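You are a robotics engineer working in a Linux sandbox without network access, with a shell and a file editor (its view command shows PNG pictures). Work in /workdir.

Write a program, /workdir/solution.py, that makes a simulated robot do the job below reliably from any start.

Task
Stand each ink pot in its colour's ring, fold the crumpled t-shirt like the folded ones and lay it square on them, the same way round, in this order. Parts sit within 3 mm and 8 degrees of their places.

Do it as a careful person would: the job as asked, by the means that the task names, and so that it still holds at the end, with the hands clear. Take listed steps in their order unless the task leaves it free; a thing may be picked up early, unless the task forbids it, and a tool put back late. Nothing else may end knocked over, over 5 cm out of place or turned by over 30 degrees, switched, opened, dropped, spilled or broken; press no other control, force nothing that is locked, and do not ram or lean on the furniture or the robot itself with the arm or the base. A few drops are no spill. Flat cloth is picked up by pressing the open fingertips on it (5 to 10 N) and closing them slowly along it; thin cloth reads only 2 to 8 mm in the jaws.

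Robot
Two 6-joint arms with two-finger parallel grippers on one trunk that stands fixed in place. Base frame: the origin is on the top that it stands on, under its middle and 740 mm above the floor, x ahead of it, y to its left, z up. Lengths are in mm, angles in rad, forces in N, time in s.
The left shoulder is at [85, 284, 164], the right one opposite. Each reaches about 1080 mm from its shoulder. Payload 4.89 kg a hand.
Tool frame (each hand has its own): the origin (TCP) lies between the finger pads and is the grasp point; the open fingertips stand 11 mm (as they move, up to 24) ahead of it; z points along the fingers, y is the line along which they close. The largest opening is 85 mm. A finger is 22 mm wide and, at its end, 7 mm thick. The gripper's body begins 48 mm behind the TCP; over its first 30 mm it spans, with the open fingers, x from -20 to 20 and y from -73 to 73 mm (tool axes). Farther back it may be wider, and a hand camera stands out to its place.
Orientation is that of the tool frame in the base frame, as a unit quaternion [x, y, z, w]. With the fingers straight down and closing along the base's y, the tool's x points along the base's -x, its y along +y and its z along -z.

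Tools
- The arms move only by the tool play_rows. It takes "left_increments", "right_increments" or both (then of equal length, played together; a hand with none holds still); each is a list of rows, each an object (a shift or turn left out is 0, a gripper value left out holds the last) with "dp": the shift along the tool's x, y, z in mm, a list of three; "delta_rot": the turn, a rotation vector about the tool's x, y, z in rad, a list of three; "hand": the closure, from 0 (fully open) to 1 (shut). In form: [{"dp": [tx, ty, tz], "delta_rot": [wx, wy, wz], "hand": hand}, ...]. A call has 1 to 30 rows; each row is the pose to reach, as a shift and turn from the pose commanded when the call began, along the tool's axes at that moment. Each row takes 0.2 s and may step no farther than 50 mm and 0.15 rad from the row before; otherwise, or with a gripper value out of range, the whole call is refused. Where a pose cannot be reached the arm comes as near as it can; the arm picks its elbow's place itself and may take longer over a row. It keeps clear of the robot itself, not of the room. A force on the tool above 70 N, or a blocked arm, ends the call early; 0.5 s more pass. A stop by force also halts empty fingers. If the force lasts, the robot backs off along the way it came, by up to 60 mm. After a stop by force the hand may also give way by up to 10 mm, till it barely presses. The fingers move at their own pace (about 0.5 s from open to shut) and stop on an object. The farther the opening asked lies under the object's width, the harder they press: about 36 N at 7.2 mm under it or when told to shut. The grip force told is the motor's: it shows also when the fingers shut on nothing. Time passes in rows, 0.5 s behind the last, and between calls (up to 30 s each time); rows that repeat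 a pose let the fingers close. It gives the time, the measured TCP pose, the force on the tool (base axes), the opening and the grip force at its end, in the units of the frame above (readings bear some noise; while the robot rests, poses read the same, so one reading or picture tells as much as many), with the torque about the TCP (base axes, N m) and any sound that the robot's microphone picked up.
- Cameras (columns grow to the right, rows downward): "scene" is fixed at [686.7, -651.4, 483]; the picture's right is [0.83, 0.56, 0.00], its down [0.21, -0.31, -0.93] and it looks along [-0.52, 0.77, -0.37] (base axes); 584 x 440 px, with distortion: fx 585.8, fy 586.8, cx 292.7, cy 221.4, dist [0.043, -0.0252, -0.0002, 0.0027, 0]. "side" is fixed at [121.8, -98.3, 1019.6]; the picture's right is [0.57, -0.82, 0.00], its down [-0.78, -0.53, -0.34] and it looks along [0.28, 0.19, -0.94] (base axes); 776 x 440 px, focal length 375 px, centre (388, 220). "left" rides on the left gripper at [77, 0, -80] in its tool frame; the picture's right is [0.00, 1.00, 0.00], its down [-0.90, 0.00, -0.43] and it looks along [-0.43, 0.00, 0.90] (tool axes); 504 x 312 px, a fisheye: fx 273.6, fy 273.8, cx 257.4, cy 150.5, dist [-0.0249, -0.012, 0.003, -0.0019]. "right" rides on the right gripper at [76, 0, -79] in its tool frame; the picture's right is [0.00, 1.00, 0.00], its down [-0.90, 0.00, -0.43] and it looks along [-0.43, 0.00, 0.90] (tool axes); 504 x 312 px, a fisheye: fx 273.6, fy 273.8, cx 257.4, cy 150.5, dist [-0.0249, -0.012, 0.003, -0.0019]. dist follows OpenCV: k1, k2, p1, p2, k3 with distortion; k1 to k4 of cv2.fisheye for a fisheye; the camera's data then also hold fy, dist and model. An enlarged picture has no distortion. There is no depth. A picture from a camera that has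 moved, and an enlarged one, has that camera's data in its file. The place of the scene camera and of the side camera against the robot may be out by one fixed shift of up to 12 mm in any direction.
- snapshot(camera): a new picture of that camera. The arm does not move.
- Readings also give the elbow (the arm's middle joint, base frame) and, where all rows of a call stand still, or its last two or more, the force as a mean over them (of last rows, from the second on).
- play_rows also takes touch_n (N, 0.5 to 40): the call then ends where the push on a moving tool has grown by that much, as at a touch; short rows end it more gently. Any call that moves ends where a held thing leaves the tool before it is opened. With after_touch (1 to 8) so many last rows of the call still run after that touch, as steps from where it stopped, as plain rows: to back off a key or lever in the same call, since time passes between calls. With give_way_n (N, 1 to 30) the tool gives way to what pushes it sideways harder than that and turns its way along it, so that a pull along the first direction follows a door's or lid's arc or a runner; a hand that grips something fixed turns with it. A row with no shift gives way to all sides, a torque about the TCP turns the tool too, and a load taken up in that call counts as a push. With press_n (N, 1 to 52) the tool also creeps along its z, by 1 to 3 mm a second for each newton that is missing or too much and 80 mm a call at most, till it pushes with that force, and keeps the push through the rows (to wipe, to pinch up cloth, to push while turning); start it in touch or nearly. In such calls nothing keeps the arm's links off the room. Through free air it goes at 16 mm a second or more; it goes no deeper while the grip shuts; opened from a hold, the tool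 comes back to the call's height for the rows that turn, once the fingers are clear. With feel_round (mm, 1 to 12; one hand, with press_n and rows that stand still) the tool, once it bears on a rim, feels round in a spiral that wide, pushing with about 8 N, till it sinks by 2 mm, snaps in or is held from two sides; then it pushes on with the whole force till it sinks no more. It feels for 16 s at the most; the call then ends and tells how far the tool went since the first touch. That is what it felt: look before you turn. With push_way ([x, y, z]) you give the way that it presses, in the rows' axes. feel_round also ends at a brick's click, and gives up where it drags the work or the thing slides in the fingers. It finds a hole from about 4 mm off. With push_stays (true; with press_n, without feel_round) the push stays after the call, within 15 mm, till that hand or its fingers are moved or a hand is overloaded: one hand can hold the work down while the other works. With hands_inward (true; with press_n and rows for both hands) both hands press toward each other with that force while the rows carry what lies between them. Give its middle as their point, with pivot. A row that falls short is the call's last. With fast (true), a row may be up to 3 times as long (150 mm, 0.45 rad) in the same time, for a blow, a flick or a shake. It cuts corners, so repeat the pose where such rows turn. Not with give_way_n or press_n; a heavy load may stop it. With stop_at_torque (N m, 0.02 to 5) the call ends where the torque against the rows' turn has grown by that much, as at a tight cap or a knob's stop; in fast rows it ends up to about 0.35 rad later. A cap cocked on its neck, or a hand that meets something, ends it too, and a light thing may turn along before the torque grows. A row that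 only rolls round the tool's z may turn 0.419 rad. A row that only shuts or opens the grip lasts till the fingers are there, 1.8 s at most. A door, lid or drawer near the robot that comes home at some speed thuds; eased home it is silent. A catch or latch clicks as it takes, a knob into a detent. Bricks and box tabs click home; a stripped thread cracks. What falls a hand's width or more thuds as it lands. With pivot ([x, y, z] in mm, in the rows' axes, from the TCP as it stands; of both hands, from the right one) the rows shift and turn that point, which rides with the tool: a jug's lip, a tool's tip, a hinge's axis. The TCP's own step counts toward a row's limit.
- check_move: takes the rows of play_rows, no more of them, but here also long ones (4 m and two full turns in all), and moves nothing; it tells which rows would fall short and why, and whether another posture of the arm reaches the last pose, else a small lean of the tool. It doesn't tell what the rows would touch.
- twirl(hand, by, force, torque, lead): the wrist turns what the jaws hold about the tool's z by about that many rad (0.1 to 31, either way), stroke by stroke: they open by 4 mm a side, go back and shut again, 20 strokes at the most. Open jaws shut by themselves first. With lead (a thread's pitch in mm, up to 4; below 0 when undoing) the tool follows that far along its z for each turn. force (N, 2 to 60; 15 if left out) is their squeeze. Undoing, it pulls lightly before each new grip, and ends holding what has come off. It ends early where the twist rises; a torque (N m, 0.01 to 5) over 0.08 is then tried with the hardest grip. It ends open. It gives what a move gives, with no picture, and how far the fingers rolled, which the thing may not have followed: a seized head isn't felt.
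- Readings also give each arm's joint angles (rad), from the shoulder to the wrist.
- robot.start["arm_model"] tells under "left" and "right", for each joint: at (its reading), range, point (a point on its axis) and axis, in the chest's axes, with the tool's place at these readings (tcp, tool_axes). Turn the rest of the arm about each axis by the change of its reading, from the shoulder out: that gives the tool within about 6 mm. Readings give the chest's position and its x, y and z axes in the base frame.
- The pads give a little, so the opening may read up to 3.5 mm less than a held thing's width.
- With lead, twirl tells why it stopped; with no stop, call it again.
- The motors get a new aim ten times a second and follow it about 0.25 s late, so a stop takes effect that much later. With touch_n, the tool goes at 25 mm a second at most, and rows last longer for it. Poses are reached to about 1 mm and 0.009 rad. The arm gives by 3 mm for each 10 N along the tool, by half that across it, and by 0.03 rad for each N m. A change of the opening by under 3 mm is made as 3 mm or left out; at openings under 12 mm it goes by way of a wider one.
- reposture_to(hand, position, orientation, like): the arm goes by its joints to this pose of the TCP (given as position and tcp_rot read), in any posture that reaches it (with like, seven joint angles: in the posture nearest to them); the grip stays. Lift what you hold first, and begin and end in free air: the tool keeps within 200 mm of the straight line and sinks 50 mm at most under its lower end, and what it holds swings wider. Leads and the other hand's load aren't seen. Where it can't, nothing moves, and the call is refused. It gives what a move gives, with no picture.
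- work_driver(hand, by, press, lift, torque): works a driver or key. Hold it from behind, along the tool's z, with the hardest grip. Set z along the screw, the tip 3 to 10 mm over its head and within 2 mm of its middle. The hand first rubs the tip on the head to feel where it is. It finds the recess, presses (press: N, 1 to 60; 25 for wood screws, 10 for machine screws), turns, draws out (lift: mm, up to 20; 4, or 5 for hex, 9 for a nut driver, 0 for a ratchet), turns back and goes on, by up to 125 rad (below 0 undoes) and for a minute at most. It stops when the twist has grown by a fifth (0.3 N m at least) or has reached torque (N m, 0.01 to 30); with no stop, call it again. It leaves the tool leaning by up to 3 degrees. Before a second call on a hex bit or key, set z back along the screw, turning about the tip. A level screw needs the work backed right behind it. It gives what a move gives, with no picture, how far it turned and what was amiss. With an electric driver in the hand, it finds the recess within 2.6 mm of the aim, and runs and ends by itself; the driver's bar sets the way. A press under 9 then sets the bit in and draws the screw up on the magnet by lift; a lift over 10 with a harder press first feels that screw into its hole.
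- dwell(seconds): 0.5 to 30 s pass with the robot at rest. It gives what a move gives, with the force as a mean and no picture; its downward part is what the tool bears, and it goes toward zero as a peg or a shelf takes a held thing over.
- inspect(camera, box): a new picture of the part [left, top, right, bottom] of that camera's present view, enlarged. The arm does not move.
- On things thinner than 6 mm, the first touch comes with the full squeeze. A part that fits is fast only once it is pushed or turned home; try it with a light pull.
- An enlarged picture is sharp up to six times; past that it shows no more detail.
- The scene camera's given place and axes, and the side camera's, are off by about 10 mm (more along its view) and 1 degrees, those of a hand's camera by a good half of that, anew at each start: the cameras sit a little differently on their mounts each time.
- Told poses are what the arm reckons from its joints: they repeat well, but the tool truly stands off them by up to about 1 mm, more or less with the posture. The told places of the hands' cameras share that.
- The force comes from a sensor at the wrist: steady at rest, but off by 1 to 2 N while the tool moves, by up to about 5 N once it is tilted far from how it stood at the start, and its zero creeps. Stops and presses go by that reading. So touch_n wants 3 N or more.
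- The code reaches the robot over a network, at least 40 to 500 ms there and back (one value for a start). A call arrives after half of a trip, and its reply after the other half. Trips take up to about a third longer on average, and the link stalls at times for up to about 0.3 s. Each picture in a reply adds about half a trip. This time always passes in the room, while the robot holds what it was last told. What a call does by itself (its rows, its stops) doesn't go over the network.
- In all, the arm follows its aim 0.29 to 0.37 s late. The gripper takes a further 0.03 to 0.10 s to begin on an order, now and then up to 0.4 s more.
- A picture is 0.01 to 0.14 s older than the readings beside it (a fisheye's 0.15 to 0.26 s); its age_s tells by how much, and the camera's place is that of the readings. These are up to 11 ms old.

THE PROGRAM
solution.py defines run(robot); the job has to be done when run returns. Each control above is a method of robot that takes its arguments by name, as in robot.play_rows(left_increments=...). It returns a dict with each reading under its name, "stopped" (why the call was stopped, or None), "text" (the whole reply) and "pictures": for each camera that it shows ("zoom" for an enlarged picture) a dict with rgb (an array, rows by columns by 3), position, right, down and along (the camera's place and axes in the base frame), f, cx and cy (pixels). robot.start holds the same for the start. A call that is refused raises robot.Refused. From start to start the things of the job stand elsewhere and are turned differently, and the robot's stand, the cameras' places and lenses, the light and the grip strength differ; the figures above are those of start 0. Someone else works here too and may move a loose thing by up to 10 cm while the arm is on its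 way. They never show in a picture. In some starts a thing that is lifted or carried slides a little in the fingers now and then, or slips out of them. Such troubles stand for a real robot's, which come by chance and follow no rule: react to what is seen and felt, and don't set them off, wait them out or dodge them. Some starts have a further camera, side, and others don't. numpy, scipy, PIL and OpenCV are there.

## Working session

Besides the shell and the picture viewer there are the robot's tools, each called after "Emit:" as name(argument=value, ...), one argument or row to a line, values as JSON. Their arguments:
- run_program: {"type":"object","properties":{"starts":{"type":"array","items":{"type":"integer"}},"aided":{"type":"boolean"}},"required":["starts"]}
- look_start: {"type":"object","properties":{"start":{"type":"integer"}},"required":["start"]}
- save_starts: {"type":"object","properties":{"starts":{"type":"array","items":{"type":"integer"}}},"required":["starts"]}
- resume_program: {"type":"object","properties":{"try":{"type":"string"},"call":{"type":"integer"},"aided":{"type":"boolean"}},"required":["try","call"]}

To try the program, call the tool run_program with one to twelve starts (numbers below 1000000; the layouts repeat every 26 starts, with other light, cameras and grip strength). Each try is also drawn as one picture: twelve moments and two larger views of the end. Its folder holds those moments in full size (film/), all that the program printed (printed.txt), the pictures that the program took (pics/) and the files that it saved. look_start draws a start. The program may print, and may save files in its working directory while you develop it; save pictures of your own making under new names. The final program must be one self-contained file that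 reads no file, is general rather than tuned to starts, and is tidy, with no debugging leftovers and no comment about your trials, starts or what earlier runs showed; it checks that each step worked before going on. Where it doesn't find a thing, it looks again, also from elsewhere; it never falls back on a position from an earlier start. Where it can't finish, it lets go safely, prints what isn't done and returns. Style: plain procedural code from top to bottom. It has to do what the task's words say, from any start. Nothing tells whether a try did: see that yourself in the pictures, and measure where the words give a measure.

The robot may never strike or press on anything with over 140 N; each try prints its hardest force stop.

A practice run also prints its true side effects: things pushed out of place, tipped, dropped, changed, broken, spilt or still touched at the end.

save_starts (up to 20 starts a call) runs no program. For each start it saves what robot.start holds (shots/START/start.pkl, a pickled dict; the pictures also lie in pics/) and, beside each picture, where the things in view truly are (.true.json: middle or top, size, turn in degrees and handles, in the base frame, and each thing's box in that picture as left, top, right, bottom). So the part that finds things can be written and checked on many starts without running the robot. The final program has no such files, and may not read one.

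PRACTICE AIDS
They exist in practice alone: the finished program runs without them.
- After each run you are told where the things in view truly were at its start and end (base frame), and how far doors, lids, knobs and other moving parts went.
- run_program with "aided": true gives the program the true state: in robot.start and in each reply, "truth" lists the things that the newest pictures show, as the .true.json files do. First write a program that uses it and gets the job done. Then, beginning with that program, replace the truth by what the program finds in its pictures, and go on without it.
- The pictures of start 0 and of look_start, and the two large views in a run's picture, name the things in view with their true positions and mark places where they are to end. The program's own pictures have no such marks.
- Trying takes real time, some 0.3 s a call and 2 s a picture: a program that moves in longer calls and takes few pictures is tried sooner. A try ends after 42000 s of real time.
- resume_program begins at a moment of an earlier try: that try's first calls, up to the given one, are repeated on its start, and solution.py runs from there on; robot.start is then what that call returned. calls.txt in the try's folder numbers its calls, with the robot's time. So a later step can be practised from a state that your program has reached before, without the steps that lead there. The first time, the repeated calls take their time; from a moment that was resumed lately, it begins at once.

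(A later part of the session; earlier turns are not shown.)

```bash
cd /workdir; grep -E "moved\?|^holds" /tmp/fake_start12/log.txt | cut -c1-150;  grep -A12 "^holds \[\[-405.5" /tmp/fake_start12/log.txt | cut -c1-200
```

```text
   moved? 0.0 of 9186.8
   moved? 0.0 of 9121.5
   moved? 0.0 of 8086.5
holds [[-409.1, 151.1], [-110.0, 196.3]]
   moved? 0.0 of 5841.0
holds [[-110.0, 198.9]]
   moved? 0.0 of 8192.2
holds [[-405.5, 163.6]]
   moved? 5708.2 of 11137.5
holds [[-405.2, 163.8]]
   moved? 0.0 of 3312.0
   moved? 0.0 of 3685.5
   moved? 0.0 of 9405.0
holds [[-405.5, 163.6]]
plan 75.7 {'right': [[129, 171, 27, -14, 27], [254, 238, 43, -27, 19]], 'left': [[511, 584, 260, 0, 0], [511, 584, 260, 0, 0]]}
   askew {'right': 0.0} room 27.5
   travel room 27.5
  #143 t=262.2 real=92 rows=29  l:[511, 584, 260] e=0 F=[0.0, 0.0, 0.0]  w=34.0 r:[523, -425, 211] e=0 F=[0.0, 0.0, 0.0]  w=34.0  
  #144 t=266.3 real=92 rows=17  l:[511, 584, 260] e=0 F=[0.0, 0.0, 0.0]  w=34.0 r:[129, 171, 77] e=0 F=[0.0, 0.0, 0.0]  w=34.0  
  pic my/045_side call 145
   moved? 5708.2 of 11137.5
   travel room 27.8
  #146 t=272.8 real=92 rows=29  l:[511, 584, 260] e=0 F=[0.0, 0.0, 0.0]  w=34.0 r:[521, -632, 293] e=0 F=[0.0, 0.0, 0.0]  w=85.0  
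  #147 t=277.1 real=92 rows=18  l:[511, 584, 260] e=0 F=[0.0, 0.0, 0.0]  w=34.0 r:[389, 108, 449] e=0 F=[0.0, 0.0, 0.0]  w=85.0  
  pic my/046_side call 148
look right 14.2 [886.2, 100.0]
```

```bash
cd /workdir && ls && ls src && wc -l src/* && cat dev/build.sh dev/release.sh
```

```text
__pycache__
dev
pics
runs
shots
solution.py
src
src_bak_0140
src_bak_0250
src_bak_0800
src_bak_1025
src_bak_1341
src_bak_1640
src_bak_1724
src_bak_1950
src_bak_2115
src_bak_2250
src_old
start0
view
00_head.py
10_motion.py
20_arm.py
25_plan.py
30_see.py
40_room.py
50_pots.py
60_cloth.py
70_tracks.py
75_pile.py
80_shirt.py
90_run.py
    10 src/00_head.py
   135 src/10_motion.py
    96 src/20_arm.py
   259 src/25_plan.py
   214 src/30_see.py
   120 src/40_room.py
   497 src/50_pots.py
   183 src/60_cloth.py
   208 src/70_tracks.py
   107 src/75_pile.py
   254 src/80_shirt.py
    31 src/90_run.py
  2114 total
#!/bin/bash
# build.sh extra files...
cd /workdir; cat src/[0-9]*.py dev/devlib.py "$@" > solution.py; python3 -m py_compile solution.py && echo built; date
#!/bin/bash
# the clean, self-contained program
cd /workdir; cat src/[0-9]*.py | grep -v '# DEV$' > solution.py; python3 -m py_compile solution.py && python3 -m pyflakes solution.py 2>/dev/null; grep -nE '\b(log|tag|dev_[a-z]+|true_[a-z]+|why_room|note_[a-z]+)\(' solution.py | grep -v 'np\.log('; wc -l solution.py; date
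```

```bash
cd /workdir && cat src/60_cloth.py src/70_tracks.py
```

```text
# ---------------------------------------------------------------- seeing cloth

PIXEL = 1.5                          # mm, in the views from above that outlines are taken from
LENGTH, BODY, CUFF = 430., 157., 110.    # the shirt's length and half width, and how far below the collar the cuffs begin


def cloth_patch(pictures, middle, z, keep_off=()):
    """The patch of cloth about `middle`, put together from these pictures: its points, its outline (anticlockwise),
    how vivid it is at each point, and the share of the outline that was in plain view. None if there is no cloth."""
    offsets = np.arange(-340, 340, PIXEL)
    grid = place(frame(middle, 0), offsets[:, None], offsets[None])[..., :2]
    free = np.all([on_table(grid) > -5] + [outside(grid, F, half) > 6 for F, half in keep_off], axis=0)
    cloth, known, vivid = np.zeros(free.shape, bool), np.zeros(free.shape, bool), np.zeros(free.shape)
    for picture in pictures:
        rgb, seen = plan_view(picture, frame(middle, 0), offsets, offsets, z)
        new = ndimage.binary_erosion(seen, iterations=3) & ~known
        cloth[new] = cloth_mask(rgb, seen & free, PIXEL)[new]
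        vivid[new] = np.linalg.norm(tints(rgb)[0] - [0.04, -0.07], axis=2)[new]
        known |= new
    labels, count = ndimage.label(ndimage.binary_fill_holes(cloth))
    if not count:
        return None
    mask = labels == 1 + np.argmax(ndimage.sum(np.exp(-(offsets[:, None] ** 2 + offsets ** 2) / 150 ** 2), labels, range(1, count + 1)))
    j, i = max(cv2.findContours(mask.astype(np.uint8), cv2.RETR_EXTERNAL, cv2.CHAIN_APPROX_NONE)[0], key=len)[:, 0].T
    outline = grid[i, j]
    turning = cv2.contourArea(outline.astype(np.float32), True)
    return {'points': grid[mask], 'outline': outline[::1 if turning > 0 else -1], 'vivid': vivid[mask],
            'plain': ndimage.binary_erosion(known, iterations=3)[i, j].mean(), 'area': mask.sum() * PIXEL ** 2}


def find_sleeves(outline):
    """The sleeves are the lobes at both ends of the longest stretch of outline without a notch, which is the shoulder line.
    Returns a pinch (x, y, closing) on the left and on the right one, as seen from the shoulders; or None."""
    hull = np.sort(cv2.convexHull(outline.astype(np.float32), returnPoints=False)[:, 0])
    notches = []
    for a, b in zip(hull, np.r_[hull[1:], hull[0] + len(outline)]):
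        stretch = outline[np.arange(a, b + 1) % len(outline)]
        depths = local(frame(stretch[0], heading(stretch[-1] - stretch[0])), stretch)[:, 1]
        if depths.max() > 20:
            notches.append((a, b))
    if len(notches) < 2:
        return None
    before, after = max(zip(notches, notches[1:] + notches[:1]), key=lambda pair: (pair[1][0] - pair[0][1]) % len(outline))
    shoulders = np.roll(outline, -before[1], 0)[:(after[0] - before[1]) % len(outline) + 1]
    pinches = []
    for line, inward in ((shoulders, 90), (shoulders[::-1], -90)):
        # The pinch goes across the sleeve's upper edge, a little short of the corner of the cuff.
        near = line[:np.argmax(np.linalg.norm(line - line[0], axis=1) > 90) + 1]
        corner = np.argmax(near @ direction(heading(near[-1] - near[len(near) // 2]) - 1.45 * inward))
        upper = line[corner:][np.linalg.norm(line[corner:] - line[corner], axis=1) < 42]
        across = heading(upper[-1] - upper[0]) + inward
        pinches.append(np.r_[upper.mean(0) + 15 * direction(across), across])
    return pinches


def find_pile(patch):
    """The pile's frame, with u toward the collar, and its half sides."""
    middle, sides, angle = cv2.minAreaRect(patch['outline'].astype(np.float32))
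    F, half = frame(middle, angle + 90 * (sides[1] > sides[0])), np.array([max(sides), min(sides)]) / 2
    q = local(F, patch['points'])
    # The neck is scooped out of the collar end, and the print lies toward the other.
    scoops = [(side * q[abs(abs(q[:, 1]) - 55) < 15, 0]).max() - (side * q[abs(q[:, 1]) < 15, 0]).max() for side in (1, -1)]
    printed = (patch['vivid'] > 0.35) & (abs(q) < half - 20).all(1)
    votes = (scoops[0] - scoops[1]) / 8 - (q[printed, 0].mean() / 25 if printed.sum() > 100 else 0)
    log('pile', F, 2 * half, 'scoops', scoops, 'votes x10', 10 * votes)  # DEV
    return frame(F, F[2] + 180 * (votes < 0)), half


def print_area(patch):
    """How much of the print on the shirt's front shows, in square mm."""
    return (patch['vivid'] > 0.35).sum() * PIXEL ** 2


def look_at_cloth(middle, axis, radius, z=4., keep_off=None, hands=HANDS):
    """Look down on the cloth within `radius` of a place, from further sides while part of its outline is hidden. Returns its patch."""
    height, lead = max(2.15 * radius, 380), 8
    views = [(*viewpoint(hand, middle, axis + turn, height, lead), hand) for hand in hands for turn in (0, 90, 180, 270)]
    views = [(cost + 12 * (hand != 'left') + abs(wrap(heading(-view[1][:, 0]) - outward(hand, middle))) / 15, view, hand) for cost, view, hand in views]
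    pictures, patch = [], None
    for cost, view, hand in sorted(views, key=lambda option: option[0])[:3]:
        if cost > 130 or patch is not None and patch['plain'] > 0.97:
            break
        travel_alone(hand, view, opening=OPENING)
        lens = STATE['robot'].start['pictures'][hand]
        box = box_about(hand, (lens['cx'], lens['cy'] - lens['f'] * np.radians(lead)), 1.1 * lens['f'] * np.arctan(radius / height))
        pictures.append(take(hand, None if pictures else box))
        patch = cloth_patch(pictures, middle, z, [block[:2] for block in STATE['blocks']] if keep_off is None else keep_off)
        log('look', hand, cost, patch and (patch['area'] / 100, 100 * patch['plain'])); true_shirt(); dev_outline(pictures[0], patch, z)  # DEV
    if patch is None:
        raise GiveUp('the cloth is not to be seen')
    return dict(patch, picture=pictures[0])


def match_camera(hand, heap):
    """Find how a camera that saw too little of the rack sits on its mount: it has to see the heap's outline where the other one does."""
    tag('match')  # DEV
    anchor, patch = [look_at_cloth(heap, outward(h, heap), 210, 8., hands=[h]) for h in (other_hand(hand), hand)]
    nearest = spatial.cKDTree(anchor['outline']).query
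    pixels = project(patch['picture'], np.c_[patch['outline'], np.full(len(patch['outline']), 8.)][::5])

    def misses(mount):
        return np.r_[0.15 * nearest(on_plane(mounted(patch['picture'], mount), pixels, 8.)[:, :2])[0], 0.4 * mount / MOUNT_PLAY]

    fit = optimize.least_squares(misses, np.zeros(6), loss='soft_l1', f_scale=0.4, diff_step=0.05, x_scale=MOUNT_PLAY)
    log('match', fit.x[:3], 10 * fit.x[3:], 'median miss x10', 10 * np.median(fit.fun[:-6]) / 0.15)  # DEV
    if (abs(fit.x) < 3 * MOUNT_PLAY).all():
        STATE['mount'][hand] = fit.x


def extent(q, axis, at_, band=3.):
    """The least and greatest coordinate along `axis` of the points whose other coordinate is near `at_`."""
    off = abs(q[:, 1 - axis] - at_)
    near = q[off <= max(band, off.min()), axis]
    return np.array([near.min(), near.max()])


def edge_at(q, axis, end, stations):
    """Where the low (0) or high (1) edge along `axis` lies, over these stations of the other coordinate."""
    return float(np.median([extent(q, axis, station)[end] for station in stations]))


def hem_corners(patch, F):
    """The left and the right corner of the hem, which lies toward low u."""
    q = local(F, patch['outline'])
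    corners = [q[np.argmax(side * q[:, 1] - 1.2 * q[:, 0])] for side in (1, -1)]
    q = local(F, patch['points'])
    # A corner may be rounded or tucked in: go by the edges that meet in it.
    return [place(F, edge_at(q, 0, 0, v - side * np.arange(8, 26, 4)), edge_at(q, 1, (side + 1) // 2, u + np.arange(8, 26, 4)))[:2]
            for side, (u, v) in zip((1, -1), corners)]


def collar_tips(q):
    """The two points, left and right of the neck, at which the shirt reaches farthest along u."""
    halves = [q[side * q[:, 1] >= min(10, (side * q[:, 1]).max())] for side in (1, -1)]
    return np.array([half[half[:, 0] > half[:, 0].max() - 5].mean(0) + [2, 0] for half in halves])


def shirt_frame(patch, F):
    """The frame of a shirt that lies at full length, roughly as F: u toward the collar, the origin between its tips.
    Also returns the u of the hem."""
    for _ in range(2):
        q = local(F, patch['points'])
        hem, tips = edge_at(q, 0, 0, np.arange(-60, 61, 20)), collar_tips(q)
        collar = tips.mean(0)
        stations = hem + np.arange(40, 221, 20)
        edges = np.array([extent(q, 1, u) for u in stations])
        # Where only the left side is folded in, go by the right. Where that is half folded in, the edges tell little.
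        widths = (edges[:, 1] - edges[:, 0]) / BODY
        middles = np.where((1.35 < widths) & (widths < 1.85), edges[:, 0] + BODY + 3, edges.mean(1))
        trust = 0.1 + np.r_[abs(widths - 1.35) > 0.1, 2 * (80 < tips[0, 1] - tips[1, 1] < 150)]
        slope, offset = np.polyfit(np.r_[stations, collar[0]], np.r_[middles, collar[1]], 1, w=trust)
        F = frame(place(F, collar[0], offset + slope * collar[0]), F[2] + np.degrees(np.arctan(slope)))
    log('frame', F, 'hem', hem - collar[0], 'tips', tips, 'edges', [extent(q, 1, u) for u in collar[0] - np.array([40, 100, 200, 300, 390])])  # DEV
    return F, hem - collar[0]


def side_holds(patch, F, side, line):
    """Where to take what lies beyond `line` on one side of the shirt, as u and the edge's distance from the middle: toward the hem and
    toward the cuff, or in one place if it is too short for both hands."""
    q = local(F, patch['points']) * [1, side]
    flap = q[q[:, 1] > min(line + 16, q[:, 1].max() - 10)]
    stations = [flap[:, 0].min() + 20, min(flap[:, 0].max() - 15, -CUFF)]
    holds = [(u, extent(q, 1, u, 7)[1]) for u in stations]
    if stations[1] - stations[0] > 170 and min(edge for _, edge in holds) > line + 12:
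        return holds
    return [(flap[flap[:, 1] > flap[:, 1].max() - 8, 0].mean(), flap[:, 1].max() - 2)]


def has_moved(hand, patch, spot):
    """Whether the cloth about this spot now lies otherwise than its patch says, as the hand's camera sees it from close by."""
    offsets = np.arange(-90, 90, PIXEL)
    rgb, seen = plan_view(take(hand), frame(spot, 0), offsets, offsets, 5.)
    cells = np.round((patch['points'] - spot[:2] + 90) / PIXEL).astype(int)
    was = np.zeros(seen.shape, bool)
    was[tuple(cells[((cells >= 0) & (cells < len(offsets))).all(1)].T)] = True
    grid = place(frame(spot, 0), offsets[:, None], offsets[None])
    seen &= np.all([on_table(grid) > 0] + [outside(grid, F, half) > top for F, half, top in STATE['blocks']], axis=0)
    near = ndimage.binary_erosion(seen, iterations=4) & (np.hypot(offsets[:, None], offsets) < 60)
    differs = opened(near & (cloth_mask(rgb, seen, PIXEL) != closed(was, 1)), 9 / PIXEL)
    log('   moved?', differs.sum() * PIXEL ** 2, 'of', near.sum() * PIXEL ** 2)  # DEV
    return differs.sum() > 0.2 * near.sum()


# ---------------------------------------------------------------- the fingertips' tracks, and where there is room for them

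HEM, SLEEVE = 137., 203.             # half the spans at which the shirt is held by its hem and by its sleeves
TAPER = 13.                          # each side is folded this much farther in at the hem than at the chest
HOLD = 72.                           # a folded shirt is held this far to each side of its middle, just inside its folds
AWKWARD = 220.                       # a plan that costs more than this would fold the cloth untidily
PAY_OUT = 50.                        # the last leg of a fold, along which the open jaws lay the edge flat
# Waypoints (u, z). The shirt is swung so that its hem lands first; it is laid more slowly once it hangs from the hem.
SWING = [(110, 376), (0, 366), (-115, 346), (-115, 276), (-65, 191), (-5, 116), (55, 56), (100, 21), (120, 12)]
SWUNG_HEM = -140.
LAY = [(70, 455), (255, 440), (265, 425), (185, 385), (-5, 195), (-195, 14)]


def abreast(F, waypoints, half, closing):
    """Waypoints (u, z) for two hands side by side, their fingers closing at this angle to u."""
    return [[np.r_[place(F, u, side * half, z), F[2] + closing] for side in (1, -1)] for u, z in waypoints]


def weave(pairs, spacing=90.):
    """Two tracks through pairs of waypoints, with further ones where the pair goes far or turns much."""
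    pairs = np.array(pairs, float)
    middles, halves = pairs[:, :, :3].mean(1), (pairs[:, 0, :3] - pairs[:, 1, :3]) / 2
    turns = np.unwrap(np.degrees(np.arctan2(halves[:, 1], halves[:, 0])), period=360)
    twists = np.unwrap(pairs[:, :, 3] - turns[:, None], period=180, axis=0)
    states = np.c_[middles, np.hypot(halves[:, 0], halves[:, 1]), halves[:, 2], turns, twists]
    filled = [states[0]]
    for a, b in zip(states, states[1:]):
        count = int(np.ceil(max(np.linalg.norm(b[:3] - a[:3]) / spacing, abs(b[5] - a[5]) / 20, 0.1)))
        filled += [a + (b - a) * (n + 1) / count for n in range(count)]
    return [[np.r_[s[:3] + side * at(s[3] * direction(s[5]), s[4]), s[5] + s[6 + k]] for s in filled] for k, side in enumerate((1, -1))]


def frame_between(left, right):
    return frame((np.asarray(left)[:2] + right[:2]) / 2, heading(np.asarray(left)[:2] - right[:2]) - 90)


def sleeve_tracks(pinches, F):
    """Lift by the sleeves, spread them, and swing the shirt down onto F."""
    start = frame_between(*pinches)
    pairs = [[np.r_[x, y, z, closing] for x, y, closing in pinches] for z in (0.5, 45)] + abreast(start, [(20, 150)], 160, 90)
    if outside(np.linspace(start, F, 10), STATE['rack'], RACK_HALF).min() < 40:           # the hem has to pass over the pots
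        pairs += abreast(start, [(0, 455)], SLEEVE - 25, 90) + abreast(F, [(SWING[0][0], 455)], SLEEVE, 90)
    else:
        pairs += abreast(start, [(0, 360)], SLEEVE - 25, 90)
    return weave(pairs + abreast(F, SWING, SLEEVE, 90))


def passing_tracks(pinch, side, goal):
    """One hand draws the left (1) or the right (-1) sleeve out over the table to this place."""
    end = np.r_[goal, pinch[2] + wrap(heading(goal - pinch[:2]) - 90 * side - pinch[2])]
    way = [(0, 0.5), (0, 22), (0.2, 25), (0.4, 25), (0.6, 25), (0.8, 25), (1, 20), (1, 8)]
    return [[np.insert(pinch + share * (end - pinch), 2, z) for share, z in way]]


def passing_place(pinch):
    """Where the far hand can take a sleeve that lies out of its reach: on the way to that arm, and short of the rack."""
    foot = FOOT[far_hand(pinch)][:2]
    spots = np.linspace(pinch[:2], foot + 890 * unit(pinch[:2] - foot), 40)
    return spots[np.minimum.accumulate(outside(spots, STATE['rack'], RACK_HALF)) > min(100, outside(pinch, STATE['rack'], RACK_HALF) - 1)][-1]


def hem_tracks(corners, F):
    """Lift by the corners of the hem till the shirt hangs free, and lay it flat on F."""
    start = frame_between(*corners)
    half = distance(*corners) / 2 - 15
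    return weave(abreast(start, [(14, 0.5)], half, 0) + abreast(start, [(20, 60)], (half + HEM) / 2, 0)
                 + abreast(start, [(20, 200), (40, 330), (80, 450)], HEM, 0) + abreast(F, LAY, HEM, 0))


def side_tracks(F, side, holds, line):
    """Fold one side over at `line` from the middle, and farther in toward the hem, which is to end up hidden under the chest.
    holds: (u, distance of the edge from the middle) for each hand that takes part."""
    tracks = []
    for u, edge in holds:
        reach = max(edge - line - 28 + np.interp(u, [-LENGTH + 20, -CUFF], [TAPER, 0]), 26)      # the closing fingers draw the shirt toward them
        arch = [(1, 0.5), (0.6, 0.5 * reach + 8), (0, 0.8 * reach + 10), (-0.6, 0.5 * reach + 14), (-0.95, 14), (-0.95 - 25 / reach, 18)]
        tracks.append([np.r_[place(F, u, side * (edge - 14 - (1 - share) * reach), z), F[2] + 90] for share, z in arch])
    return tracks


def shifting_tracks(F, goal):
    """Press on the folded strip near both ends, each on the side that leads, and slide it from one frame to the other."""
    frames = np.linspace(F, frame(goal, F[2] + wrap(goal[2] - F[2])), 4)
    spots = [(u, np.clip(local(F, place(goal, [u, -LENGTH / 2], 0))[:, 1].sum(), -45, 45), z) for u, z in ((70 - LENGTH, 0), (-60, 1.5))]
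    return [[np.r_[place(G, *spot), G[2]] for G in frames] for spot in spots]


def half_tracks(F, holds, length):
    """Fold the hem up onto the shoulders, so that this length is left. holds: (u, v) of the hem's edge at the left and the right hand."""
    crease, tracks = -length - 10, []                           # the closing fingers draw the shirt toward them
    for hem, v in holds:
        reach = crease - hem - 16
        arch = [(1, -1.5), (0.7, 0.45 * reach + 10), (0, 0.85 * reach + 10), (-0.7, 0.45 * reach + 25), (-0.95, 28), (-0.95 - PAY_OUT / reach, 28)]
        tracks.append([np.r_[place(F, crease - share * reach, v, z), F[2]] for share, z in arch])
    return weave(list(zip(*tracks)))


def packet_tracks(F, pile, half, top):
    """Lift the folded shirt by its fold, at the origin of F, and lay it on the pile so that its underside comes on top.
    It goes by way of the pile's middle, which keeps it off the arm's shoulder."""
    hang = 2 * half[0] - 20
    lift = [(17, 3), (20, 60), (40, 170), (70, top + hang + 45)]
    lay = [(0, top + hang + 45), (half[0] + 18, top + hang + 45), (half[0] + 16, top + hang + 2), (half[0] - 20, top + hang - 25),
           (37 - half[0], top + 26), (37 - half[0] - PAY_OUT, top + 32)]
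    return weave(abreast(F, lift, HOLD, 0) + abreast(frame(pile, pile[2] + 180), [(-u, z) for u, z in lay], HOLD, 0))


def free_frames(lies, sweeps, blocks):
    """Frames all over the top at which the points `lies` (u, half width) are on it, and nothing stands in the rectangles `sweeps`
    (u from, u to, half width). Each comes with a cost for the margin that it lacks."""
    obstacles = [at(centre, radius) for centre, radius in ((FOOT['left'], 80), (FOOT['right'], 80), ((0, 0), 60), ((-80, 0), 45))]
    for F, half, _ in blocks:
        obstacles += list(place(F, *np.meshgrid(*[np.linspace(-h, h, 6) for h in half]), 10.).reshape(-1, 3))
    obstacles = np.array(obstacles)
    grid = place(BASE, *np.meshgrid(np.arange(100, 800, 15), np.arange(-400, 601, 15))).reshape(-1, 3)[:, :2]
    frames = []
    for angle in range(-180, 180, 10):
        corners = np.array([place(frame((0, 0), angle), u, side * half)[:2] for u, half in lies for side in (1, -1)])
        margins = [on_table(grid[:, None] + corners).min(1)]
        for low, high, half in sweeps:
            swept = frame((low + high) / 2 * direction(angle), angle)
            margins.append((outside(obstacles[:, :2] - grid[:, None], swept, [(high - low) / 2, half]) - obstacles[:, 2]).min(1))
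        frames += [(crowding(margin).sum(), frame(xy, angle)) for xy, margin in zip(grid, np.transpose(margins)) if margin.min() > 0]
    return frames


def strain(tracks):
    """A rough measure of how ill two tracks suit the arms."""
    tracks = np.array(tracks)[:, ::2, :2]
    costs = []
    for hands in (HANDS, HANDS[::-1]):
        spans = np.linalg.norm(tracks - [[FOOT[hand][:2]] for hand in hands], axis=2)
        apart = (tracks[0] - tracks[1]) @ unit(FOOT[hands[0]][:2] - FOOT[hands[1]][:2])
        costs.append(np.mean(np.maximum(spans - 700, 0) ** 2 + 3 * np.maximum(370 - spans, 0) ** 2) + np.mean(np.maximum(60 - apart, 0) ** 2))
    return min(costs) + 3 * np.mean(np.maximum(260 - np.linalg.norm(tracks, axis=2), 0) ** 2)


def best_frame(frames, steps, tries):
    """The frame at which the arms can best follow all the tracks that steps(frame) gives: first among frames that lie well apart,
    then among the neighbours of the few best."""
    rated = []

    def apart(F, other):
        return distance(F, other) + 2.5 * abs(wrap(F[2] - other[2]))

    def rate(options, count, spacing, slack):
        count += len(rated)
        for total, F in options:
            if len(rated) < count and all(apart(F, other) > spacing for _, other in rated):
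                limit = min([cost for cost, _ in rated] + [1e9]) + slack
                for tracks in steps(F):
                    total += 2 * len(tracks[0]) + plan_grips(tracks, 12, limit - total)[0] if total < limit else 0
                rated.append((total if total < min(limit, 1e8) else np.inf, F))
                log('   frame', F, rated[-1][0])  # DEV
        rated.sort(key=lambda option: option[0])

    rate(sorted(frames, key=lambda option: 20 * option[0] + sum(strain(tracks) for tracks in steps(option[1]))), tries, 50, 250)
    if not rated or rated[0][0] == np.inf:
        raise GiveUp('there is no place where both arms can work the t-shirt and bring it to the pile')
    seeds = []
    for cost, F in rated:
        seeds += [F] * bool(cost < np.inf and all(apart(F, other) > 130 for other in seeds))
    for seed in seeds[:3]:
        rate(sorted(frames, key=lambda option: apart(option[1], seed)), tries // 4, 20, 0)
    rate(sorted(frames, key=lambda option: apart(option[1], rated[0][1])), tries // 3, 10, 0)
    log('BEST', rated[0], 'of', len(frames))  # DEV
    return rated[0][1]


def strip_place(F, pile, half, top):
    """Where to slide the strip that lies at F so that it can be folded in half and lifted with ease; None if it is best left there."""
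    def finishing(G):
        return [half_tracks(G, [(-LENGTH - 2, HOLD - 4), (-LENGTH - 2, 4 - HOLD)], 2 * half[0]),
                packet_tracks(frame(place(G, -2 * half[0], 0), G[2]), pile, half, top)]

    def costs(G):
        return np.array([plan_grips(tracks, 12)[0] for tracks in finishing(G)])

    here = costs(F)
    log('strip here', here)  # DEV
    if here[0] < AWKWARD:
        return None
    frames = free_frames([(-LENGTH, half[1]), (-40, half[1]), (0, 60)], [(-LENGTH, 15, half[1])], STATE['blocks'])
    frames = [(cost / 4 + distance(F, G) / 15, G) for cost, G in frames if distance(F, G) < 260 and abs(wrap(G[2] - F[2])) < 45]
    goal = best_frame(frames, lambda G: finishing(G) + [shifting_tracks(F, G)], 36) if frames else F
    log('strip there', goal, costs(goal))  # DEV
    return goal if costs(goal).sum() < here.sum() - 60 else None


def choose_places(pinches, pile, half, top):
    """Where to swing the shirt down, and where to lay it flat for folding. pile: where that will lie when the shirt is laid on it."""
    def hem_of(F, u):
        return [place(F, u, side * (HEM + 15))[:2] for side in (1, -1)]

    def folding(F):
        holds = [(20 - LENGTH / 2, BODY - 5), (LENGTH / 2 - CUFF, BODY + 35)]
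        return ([side_tracks(F, side, holds, half[1]) for side in (1, -1)]
                + [half_tracks(frame(place(F, LENGTH / 2, 0), F[2]), [(-LENGTH - 8, HOLD - 6), (-LENGTH - 8, 6 - HOLD)], 2 * half[0]),
                   packet_tracks(F, pile, half, top), hem_tracks(hem_of(F, SWUNG_HEM), F)])

    end, blocks = LENGTH / 2, STATE['blocks'] + [(pile, half, top)]
    frames = free_frames([(-end, BODY + 10), (end - 90, SLEEVE - 12), (end, 70)], [(-end - 15, end + 55, BODY + 20), (30, end + 30, SLEEVE + 15)], blocks)
    flat = best_frame(frames, folding, 48)
    frames = free_frames([(SWUNG_HEM - 20, BODY + 10), (130, SLEEVE - 10)], [(SWUNG_HEM - 50, 160, BODY + 25), (30, 160, SLEEVE + 20)], blocks)
    frames = [(cost, F) for cost, F in frames if abs(wrap(F[2] - flat[2])) < 100]
    return best_frame(frames, lambda F: [sleeve_tracks(pinches, F), hem_tracks(hem_of(F, SWUNG_HEM), flat)], 24), flat
```

```bash
cd /workdir && cat src/75_pile.py src/80_shirt.py src/90_run.py
```

```text
# ---------------------------------------------------------------- the pile; one that only one hand can reach is drawn near and pushed back

PILE_TOP = 42.
DRAW_AT = 45.                        # the pile is drawn along by a press this far inside its leading edge


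def look_at_pile(near):
    """The pile's frame and half sides. It and the rack are then kept clear of."""
    tag('pile')  # DEV
    for attempt in range(3):
        patch = look_at_cloth(near, outward('left', near) + 45 * attempt, 165 + 50 * attempt, PILE_TOP - 4, keep_off=[])
        near, half = find_pile(patch)
        if patch['area'] > 0.88 * 4 * half.prod() and patch['plain'] > 0.9:
            STATE['pile'], STATE['blocks'] = near, [(STATE['rack'], RACK_HALF, POT_TOP + SEAT), (near, half, PILE_TOP)]
            return near, half
    raise GiveUp('the pile is not to be seen clearly')


def facing(pile, spot):
    """The pile's frame, turned by quarter turns till u points most nearly to this spot."""
    return frame(pile, pile[2] + 90 * np.round(wrap(heading(spot[:2] - pile[:2]) - pile[2]) / 90))


def berth_of(pile, half):
    """Where both hands can lay the shirt on the pile: at its own place, or straight on from there toward the robot, short of the rack."""
    lane = facing(pile, FOOT[far_hand(pile)])
    for u in np.arange(0, 800, 5) if far_reach(pile) > 1150 else ():
        if far_reach(place(lane, u, 0)) < 1040 or outside(place(lane, u + half[1], 0), STATE['rack'], RACK_HALF) < 95:
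            return frame(place(lane, u, 0), pile[2])
    return pile


def stroke(start, end):
    """Frames along the first of as many equal strokes as it takes to get from one frame to the other."""
    return np.linspace(start, start + (end - start) / np.ceil(distance(start, end) / 340), 6)


def sliding(frames, u, z, turns, pitches):
    """A hand, and its poses with the fingertips at (u, 0, z) in each of these frames, leaning along u as little as the arm allows."""
    hand, options = other_hand(far_hand(frames[0])), []
    STATE['blocks'] = STATE['blocks'][:1]
    for turn in turns:
        for flip, sign in ((0, 1), (180, -1)):
            for pitch in pitches:
                poses = [tip_pose(place(F, u, 0, z), down(F[2] + turn + flip, sign * pitch)) for F in frames]
                room = room_alone(hand, *zip(*poses, raised(poses[0], 70), raised(poses[-1], 70))).min()
                options.append((crowding(room) + abs(turn) / 5 + 2 * abs(pitch - pitches[0]), room, poses))
    cost, room, poses = min(options, key=lambda option: option[0])
    log('sliding', hand, cost, room, [np.r_[p, 57 * R[:, 2], 57 * R[2, 0]] for p, R in (poses[0], poses[-1])])  # DEV
    if room < TIGHT:
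        raise GiveUp('the pile is out of reach')
    return hand, poses


def fetch_pile(pile, half, berth):
    """Press the shut fingertips on the pile, ahead of its middle so that it trails straight, and draw it to its berth."""
    for _ in range(5):
        tag('fetch')  # DEV
        away = heading(pile[:2] - berth[:2])
        frames = stroke(frame(pile, away), frame(berth, away))
        hand, poses = sliding(frames, DRAW_AT - half[1], PILE_TOP, (0, 15, -15, 30, -30), (35, 42, 48, 54))
        travel_alone(hand, raised(poses[0], 50), opening=0)
        if move({hand: [raised(poses[0], -14)]}, 14, touch_n=5):
            press = {'press_n': 8, 'push_way': (-pose(hand)[1][2]).tolist()}
            play({hand: [pose(hand)] * 10}, **press)
            p, R = pose(hand)
            move({hand: [(p - at(8 * direction(away), 0), R), (p + poses[-1][0] - poses[0][0], R)]}, [3, 12], **press)
            pile = frame(pile[:2] + (pose(hand)[0] - p)[:2], pile[2])
        move({hand: [raised(pose(hand), 70)]})
        pile, half = look_at_pile(pile)
        log('FETCHED', pile, 'for', berth); dev_piles()  # DEV
        if local(frame(berth, away), pile)[0] < 30:
            return pile, half
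    raise GiveUp('the pile could not be drawn within reach of both hands')


def see_stack(near):
    """The frame of the pile with the shirt on it, to within quarter turns."""
    pile, half = find_pile(look_at_cloth(near, near[2], 190, PILE_TOP + 4, keep_off=[]))
    if half[0] > 160:
        raise GiveUp('the pile is not to be seen clearly, and may not be back in its place')
    return pile


def push_pile_back(pile, half, home):
    """Push the pile back to its place with both fingertips against the foot of its near side."""
    for _ in range(5):
        tag('return')  # DEV
        if distance(pile, home) < 25:
            return
        start = facing(pile, home)
        frames = stroke(start, frame(home, start[2] + wrap(4 * (home[2] - start[2])) / 4))
        hand, poses = sliding(np.vstack([frame(place(start, -25, 0), start[2]), frames]), -half[1] - 12, 2, (0,), (35, 28, 42, 48))
        poses = [(p + 13 * R[:, 2], R) for p, R in poses]                     # open fingers are shorter than shut ones
        travel_alone(hand, raised(poses[0], 80), opening=OPENING)
        if not move({hand: poses[:1]}, 14, touch_n=5):
            move({hand: poses[1:]}, [7] + [14] * 5)
            pile = frame(pile[:2] + (pose(hand)[0] - poses[1][0])[:2], frames[-1, 2])
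        p, R = pose(hand)
        back = p - at(20 * direction(frames[-1, 2]), 0)
        move({hand: [(back + 3 * UP, R), (back + 90 * UP, R)]}, 25)
        pile = see_stack(pile)
        log('RETURNED', pile, 'for', home); dev_piles()  # DEV
    if distance(pile, home) > 45:
        raise GiveUp('the pile could not be pushed back to its place')


# ---------------------------------------------------------------- handling the shirt


def holds_cloth(hand):
    return width(hand) > 0.8


def approach(tracks, patch, opening, folded=False):
    """Bring the hands over where the tracks begin. Returns hand -> poses along the tracks, or None if the cloth no longer lies as
    `patch` says."""
    cost, plan = plan_grips(tracks, folded=folded)
    if plan is None or room_of(plan) < 12:
        plan = plan_grips(tracks, limit=cost, folded=folded, widely=True)[1] or plan
    log('plan', cost, plan and {h: [np.r_[p, 57 * R[:2, 2]].round().astype(int).tolist() for p, R in (v[0], v[-1])] for h, v in plan.items()})  # DEV
    plan and log('   askew', {h: wrap(2 * (heading(v[0][1][:, 1]) - t[0][3])) / 2 for (h, v), t in zip(plan.items(), tracks)}, 'room', room_of(plan))  # DEV
    plan and why_room(rows_through(plan, {hand: poses[0] for hand, poses in plan.items()}))  # DEV
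    if plan is None or room_of(plan) < TIGHT:
        raise GiveUp('the arms have no room to work the t-shirt where it lies')
    busy = list(plan)[:len(tracks)]
    if travel({hand: raised(poses[0], 50 * (hand in busy)) for hand, poses in plan.items()}, 100, dict.fromkeys(HANDS, opening)):
        return None
    # After a fresh look that this check asked for, the look counts.
    STATE['looked again'] = not STATE['looked again'] and has_moved(min(busy), patch, plan[min(busy)][0][0])
    return None if STATE['looked again'] else {hand: plan[hand] for hand in busy}


def pinch(tracks, patch, opening, thickness=0.8, folded=False):
    """Pinch the cloth's edge where the tracks begin. A hand that gets less than `thickness` tries again, deeper.
    Returns hand -> poses along the tracks, or None if the cloth is not held."""
    plan = approach(tracks, patch, opening, folded)
    if plan is None:
        return None
    grips = {hand: poses[0] for hand, poses in plan.items()}
    if dev_skip('cloth'): raise GiveUp('DEV STOP')  # DEV
    for deeper in (0., 1.5):
        play({hand: [raised(grip, z - deeper) for z in (25, 10, 5, 0, 1.5)] for hand, grip in grips.items()}, {hand: [None] * 4 + [0] for hand in grips})
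        grips = {hand: grip for hand, grip in grips.items() if width(hand) <= (0.8 if deeper else thickness)}
        if not grips:
            return plan
        move({hand: [raised(grip, 3), raised(grip, 30)] for hand, grip in grips.items()}, openings=dict.fromkeys(grips, opening + 8))
    let_go(opening)
    return None


def follow(plan, part, step=45., **options):
    """Carry the cloth along part of a plan. Returns whether the hands got there and still hold it."""
    why = move({hand: poses[part] for hand, poses in plan.items()}, step, **options)
    return not why and all(holds_cloth(hand) for hand in plan)


def hang_and_lower(plan, tracks, step, end=None):
    """Follow a plan with a halt before the cloth is lowered: it must hang still when it touches down."""
    heights = np.array(tracks[0])[:, 2]
    lowering = np.flatnonzero(heights > heights.max() - 35)[-1] + 1
    if not follow(plan, slice(1, lowering), step):
        return False
    STATE['reading'] = STATE['robot'].dwell(seconds=2.5)
    STATE['ncall'] += 1  # DEV
    return follow(plan, slice(lowering, end), step)


def let_go(opening=38.):
    jaws(HANDS, opening)
    move({hand: [raised(pose(hand), 35)] for hand in HANDS})


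def set_down():
    """After a mishap: lower whatever is still held onto the table, and let go of it."""
    for hand in filter(holds_cloth, HANDS):
        move({hand: [(at(pose(hand)[0], min(pose(hand)[0][2], 110)), pose(hand)[1])]}, 40)
    let_go()


def swing_down(patch, pinches, F):
    """Take the heap by its sleeves, and swing it down face down with the hem in the open."""
    plan = pinch(sleeve_tracks(pinches, F), patch, 48)
    if plan is None:
        return False
    swing = len(SWING) - 1
    done = follow(plan, slice(1, -swing))
    dev_scene('hang')  # DEV
    done = done and follow(plan, slice(-swing, None), 149, fast=True)
    let_go(45) if done else set_down()
    return done


def pass_sleeve(patch, pinches):
    """Draw the nearer sleeve to where the far hand can take it."""
    k = int(far_reach(pinches[1]) < far_reach(pinches[0]))
    plan = pinch(passing_tracks(pinches[k], 1 - 2 * k, passing_place(pinches[k])), patch, 48)
    if plan is not None:
        let_go(45) if follow(plan, slice(1, None), 25) else set_down()


def lay_flat(patch, F, flat):
    tracks = hem_tracks(hem_corners(patch, F), flat)
    plan = pinch(tracks, patch, 34)
    if plan is None:
        return False
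    done = hang_and_lower(plan, tracks, 45)
    let_go(40) if done else set_down()
    return done


def pay_out(plan, opening):
    """Open the jaws and go on to the plan's end, so that the edge that stood between them is laid flat; then lift them."""
    jaws(HANDS, opening)
    move({hand: [poses[-1], raised(poses[-1], 35)] for hand, poses in plan.items()}, [18, 48])


def look_at_shirt(F, u):
    return look_at_cloth(place(F, u, 0), F[2], 255)


def lies_flat(patch, F, hem):
    """Whether the shirt shows its whole length, and its whole width below the sleeves."""
    q = local(F, patch['points'])
    edges = np.array([extent(q, 1, u) for u in hem + np.arange(40, 221, 30)])
    log('   flat? hem', hem, 'edges', edges.T, 'printed', print_area(patch))  # DEV
    return abs(hem + LENGTH) < 25 and abs(abs(edges) - BODY).max() < 22


def spread_shirt(heap, pile, half):
    """Turn the heap into a shirt that lies flat on its face. Returns its patch and its frame."""
    for attempt in range(6):
        tag('heap')  # DEV
        patch = look_at_cloth(heap, outward('left', heap) + 45 * attempt, 255 if attempt else 190, 8.)
        heap, pinches = patch['points'].mean(0), find_sleeves(patch['outline'])
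        if pinches is None:
            continue
        log('sleeves', pinches, [far_reach(pinch) for pinch in pinches]); dev_keep(patch=patch, pinches=pinches)  # DEV
        if min(map(far_reach, pinches)) > 1000:
            pass_sleeve(patch, pinches)
            continue
        if dev_skip('swing'): raise GiveUp('DEV STOP')  # DEV
        where, flat = choose_places(pinches, pile, half, PILE_TOP)
        dev_keep(swung=where, flat=flat, pile=pile, half=half)  # DEV
        if not swing_down(patch, pinches, where):
            continue
        for _ in range(5):
            tag('flat' if where is flat else 'swung')  # DEV
            patch = look_at_shirt(where, 0)
            heap = patch['points'].mean(0)
            if where is flat:
                F, hem = shirt_frame(patch, flat)
                if print_area(patch) > 300:
                    break
                if lies_flat(patch, F, hem):
                    return patch, F
            if lay_flat(patch, where, flat):
                where = flat
    raise GiveUp('the t-shirt could not be spread out')


def fold_side(patch, F, side, line):
    """Fold one side in at `line` from the middle. Returns the new patch and frame."""
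    tag('side')  # DEV
    for allowed in (20, 20, 24, 28, 40):
        holds = side_holds(patch, F, side, line)
        if plan_grips(side_tracks(F, side, holds, line))[0] > AWKWARD:
            holds = [max(holds, key=lambda hold: hold[1])]                     # one hand folds the sleeve in, and then the hem
        log('holds', holds)  # DEV
        plan = pinch(side_tracks(F, side, holds, line), patch, 34)
        if plan is not None:
            pay_out(plan, 30) if follow(plan, slice(1, -1), 30) else set_down()
        patch = look_at_shirt(F, -LENGTH / 2)
        F, _ = shirt_frame(patch, F)
        if (side * local(F, patch['points'])[:, 1]).max() < line + allowed:
            return patch, F
    raise GiveUp('a side of the t-shirt could not be folded in')


def shift_strip(patch, F, pile, half):
    """Slide the shirt with its sides folded in to where there is room for the last fold, if it lacks that. Returns its patch and frame."""
    tag('shift')  # DEV
    goal = strip_place(F, pile, half, PILE_TOP)
    if goal is None:
        return patch, F
    plan = approach(shifting_tracks(F, goal), patch, 0)
    if plan is not None:
        move({hand: [raised(poses[0], 12), *poses] for hand, poses in plan.items()}, [40, 6, 12, 14, 14])
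        move({hand: [raised(pose(hand), 45)] for hand in plan})
        F = goal
    patch = look_at_shirt(F, -LENGTH / 2)
    return patch, shirt_frame(patch, F)[0]


def fold_in_half(patch, F, length):
    """Fold the hem up, so that this length is left. Returns the new patch."""
    tag('half')  # DEV
    for _ in range(4):
        F, _ = shirt_frame(patch, F)
        dev_keep(F=F, patch=patch)  # DEV
        q = local(F, patch['points'])
        vs = extent(q, 1, q[:, 0].min() + 35, 8)[::-1] - [16, -16]
        # Where a flap juts out past the hem, the jaws open wider so as to take the layers under it too.
        corners = np.array([edge_at(q, 0, 0, v + np.arange(-9, 10, 3)) for v in vs])
        juts = np.clip(edge_at(q, 0, 0, np.arange(-20, 21, 5)) - corners, 0, 16).max()
        log('juts', juts, vs)  # DEV
        plan = pinch(half_tracks(F, list(zip(corners + juts / 2 + 1, vs)), length), patch, 44 + juts)
        done = plan is not None and follow(plan, slice(1, -1), 40)
        pay_out(plan, 26) if done else set_down()
        patch = look_at_cloth(place(F, -length / 2, 0), F[2], 170, 12.) if done else look_at_shirt(F, -LENGTH / 2)
        log('packet', local(F, patch['points']).min(0), local(F, patch['points']).max(0))  # DEV
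        if np.ptp(local(F, patch['points'])[:, 0]) < length + 40:
            return patch, F
    raise GiveUp('the t-shirt could not be folded in half')


def lay_on_pile(patch, F, pile, half):
    tag('packet')  # DEV
    for _ in range(4):
        q = local(F, patch['points'])
        middle = extent(q, 1, q[:, 0].min() + 40, 20).mean()
        creases = [place(F, edge_at(q, 0, 0, middle + side * np.arange(HOLD - 25, HOLD + 6, 5)), middle + side * HOLD) for side in (1, -1)]
        dev_keep(F=F, patch=patch, creases=creases)  # DEV
        tracks = packet_tracks(frame_between(*creases), pile, half, PILE_TOP)
        plan = pinch(tracks, patch, 48, 6, folded=True)
        if plan is not None:
            if hang_and_lower(plan, tracks, 30, -1):
                return pay_out(plan, 34)
            raise GiveUp('the folded t-shirt was lost on its way to the pile')
        patch = look_at_cloth(patch['points'].mean(0), F[2], 230, 12.)
    raise GiveUp('the folded t-shirt could not be picked up')


def fold_shirt(heap, pile):
    home, half = look_at_pile(pile)
    pile, berth = home, berth_of(home, half)
    log('home', home, 2 * half, 'berth', berth); dev_piles()  # DEV
    if len(STATE['calibrated']) == 1 and far_reach(heap) < 1000:
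        match_camera(other_hand(STATE['calibrated'][0]), heap)
    patch, F = spread_shirt(heap, berth, half)
    try:
        if berth is not home:
            home, half = look_at_pile(home)
            pile, half = fetch_pile(home, half, berth_of(home, half))
        for side in (1, -1):
            patch, F = fold_side(patch, F, side, half[1])
        pile, half = look_at_pile(pile)
        patch, F = shift_strip(patch, F, pile, half)
        patch, F = fold_in_half(patch, F, 2 * half[0] + 4)
        lay_on_pile(patch, F, pile, half)
        tag('end')  # DEV
        q = local(pile, look_at_cloth(pile, pile[2], 175, PILE_TOP + 14, keep_off=[])['points'])
        log('end', q.min(0), q.max(0), half); dev_end(pile)  # DEV
        if (abs(q) - half).max() > 29:
            raise GiveUp('the folded t-shirt does not lie square on the pile')
    finally:
        if far_reach(home) > 1150:
            put_all_down()
            push_pile_back(STATE['pile'], half, home)


# ---------------------------------------------------------------- the job

def put_all_down():
    """Lower whatever the hands still hold till it bears, let go of it, and lift them clear."""
    holding = [hand for hand in HANDS if holds_cloth(hand) and STATE['reading'][hand + '_finger_force'] > 5]
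    for hand in holding:
        p, R = pose(hand)
        move({hand: [(at(p, min(p[2], 110)), R), (at(p, GRIP_HEIGHT - 6), R)]}, touch_n=5)
    jaws(HANDS, 60)
    move({hand: [(at(pose(hand)[0], max(pose(hand)[0][2], LOOK_HEIGHT)), pose(hand)[1])] for hand in HANDS})


def run(robot):
    STATE.update({'robot': robot, 'reading': robot.start, 'walls': [(np.array([-1., 0.]), 235.)], 'blocks': [], 'edges': [],
                  'mount': {hand: np.zeros(6) for hand in HANDS}, 'gains': {}, 'looked again': False})
    note_truth(robot.start)  # DEV
    left_to_do = ['stand the ink pots in their rings', 'fold the t-shirt and lay it on the pile']
    try:
        pictures, rack, heap, pile = survey()
        patch = cloth_patch(pictures, heap, 10.)
        stand_pots(pictures, rack, np.vstack([patch['outline'][::8], patch['points'][::150]]) if patch else np.zeros((0, 2)))
        left_to_do.pop(0)
        if dev_skip('shirt'): return  # DEV
        fold_shirt(heap, pile)
        print('Done: the ink pots stand in their rings, and the t-shirt lies folded on the pile.')
    except (GiveUp, robot.Refused, ValueError, IndexError) as reason:      # the last two: a picture held nothing to measure
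        log('GAVE UP', str(reason))  # DEV
        print(f'Stopped: {reason}. Not done: {"; ".join(left_to_do)}.')
        put_all_down()
```

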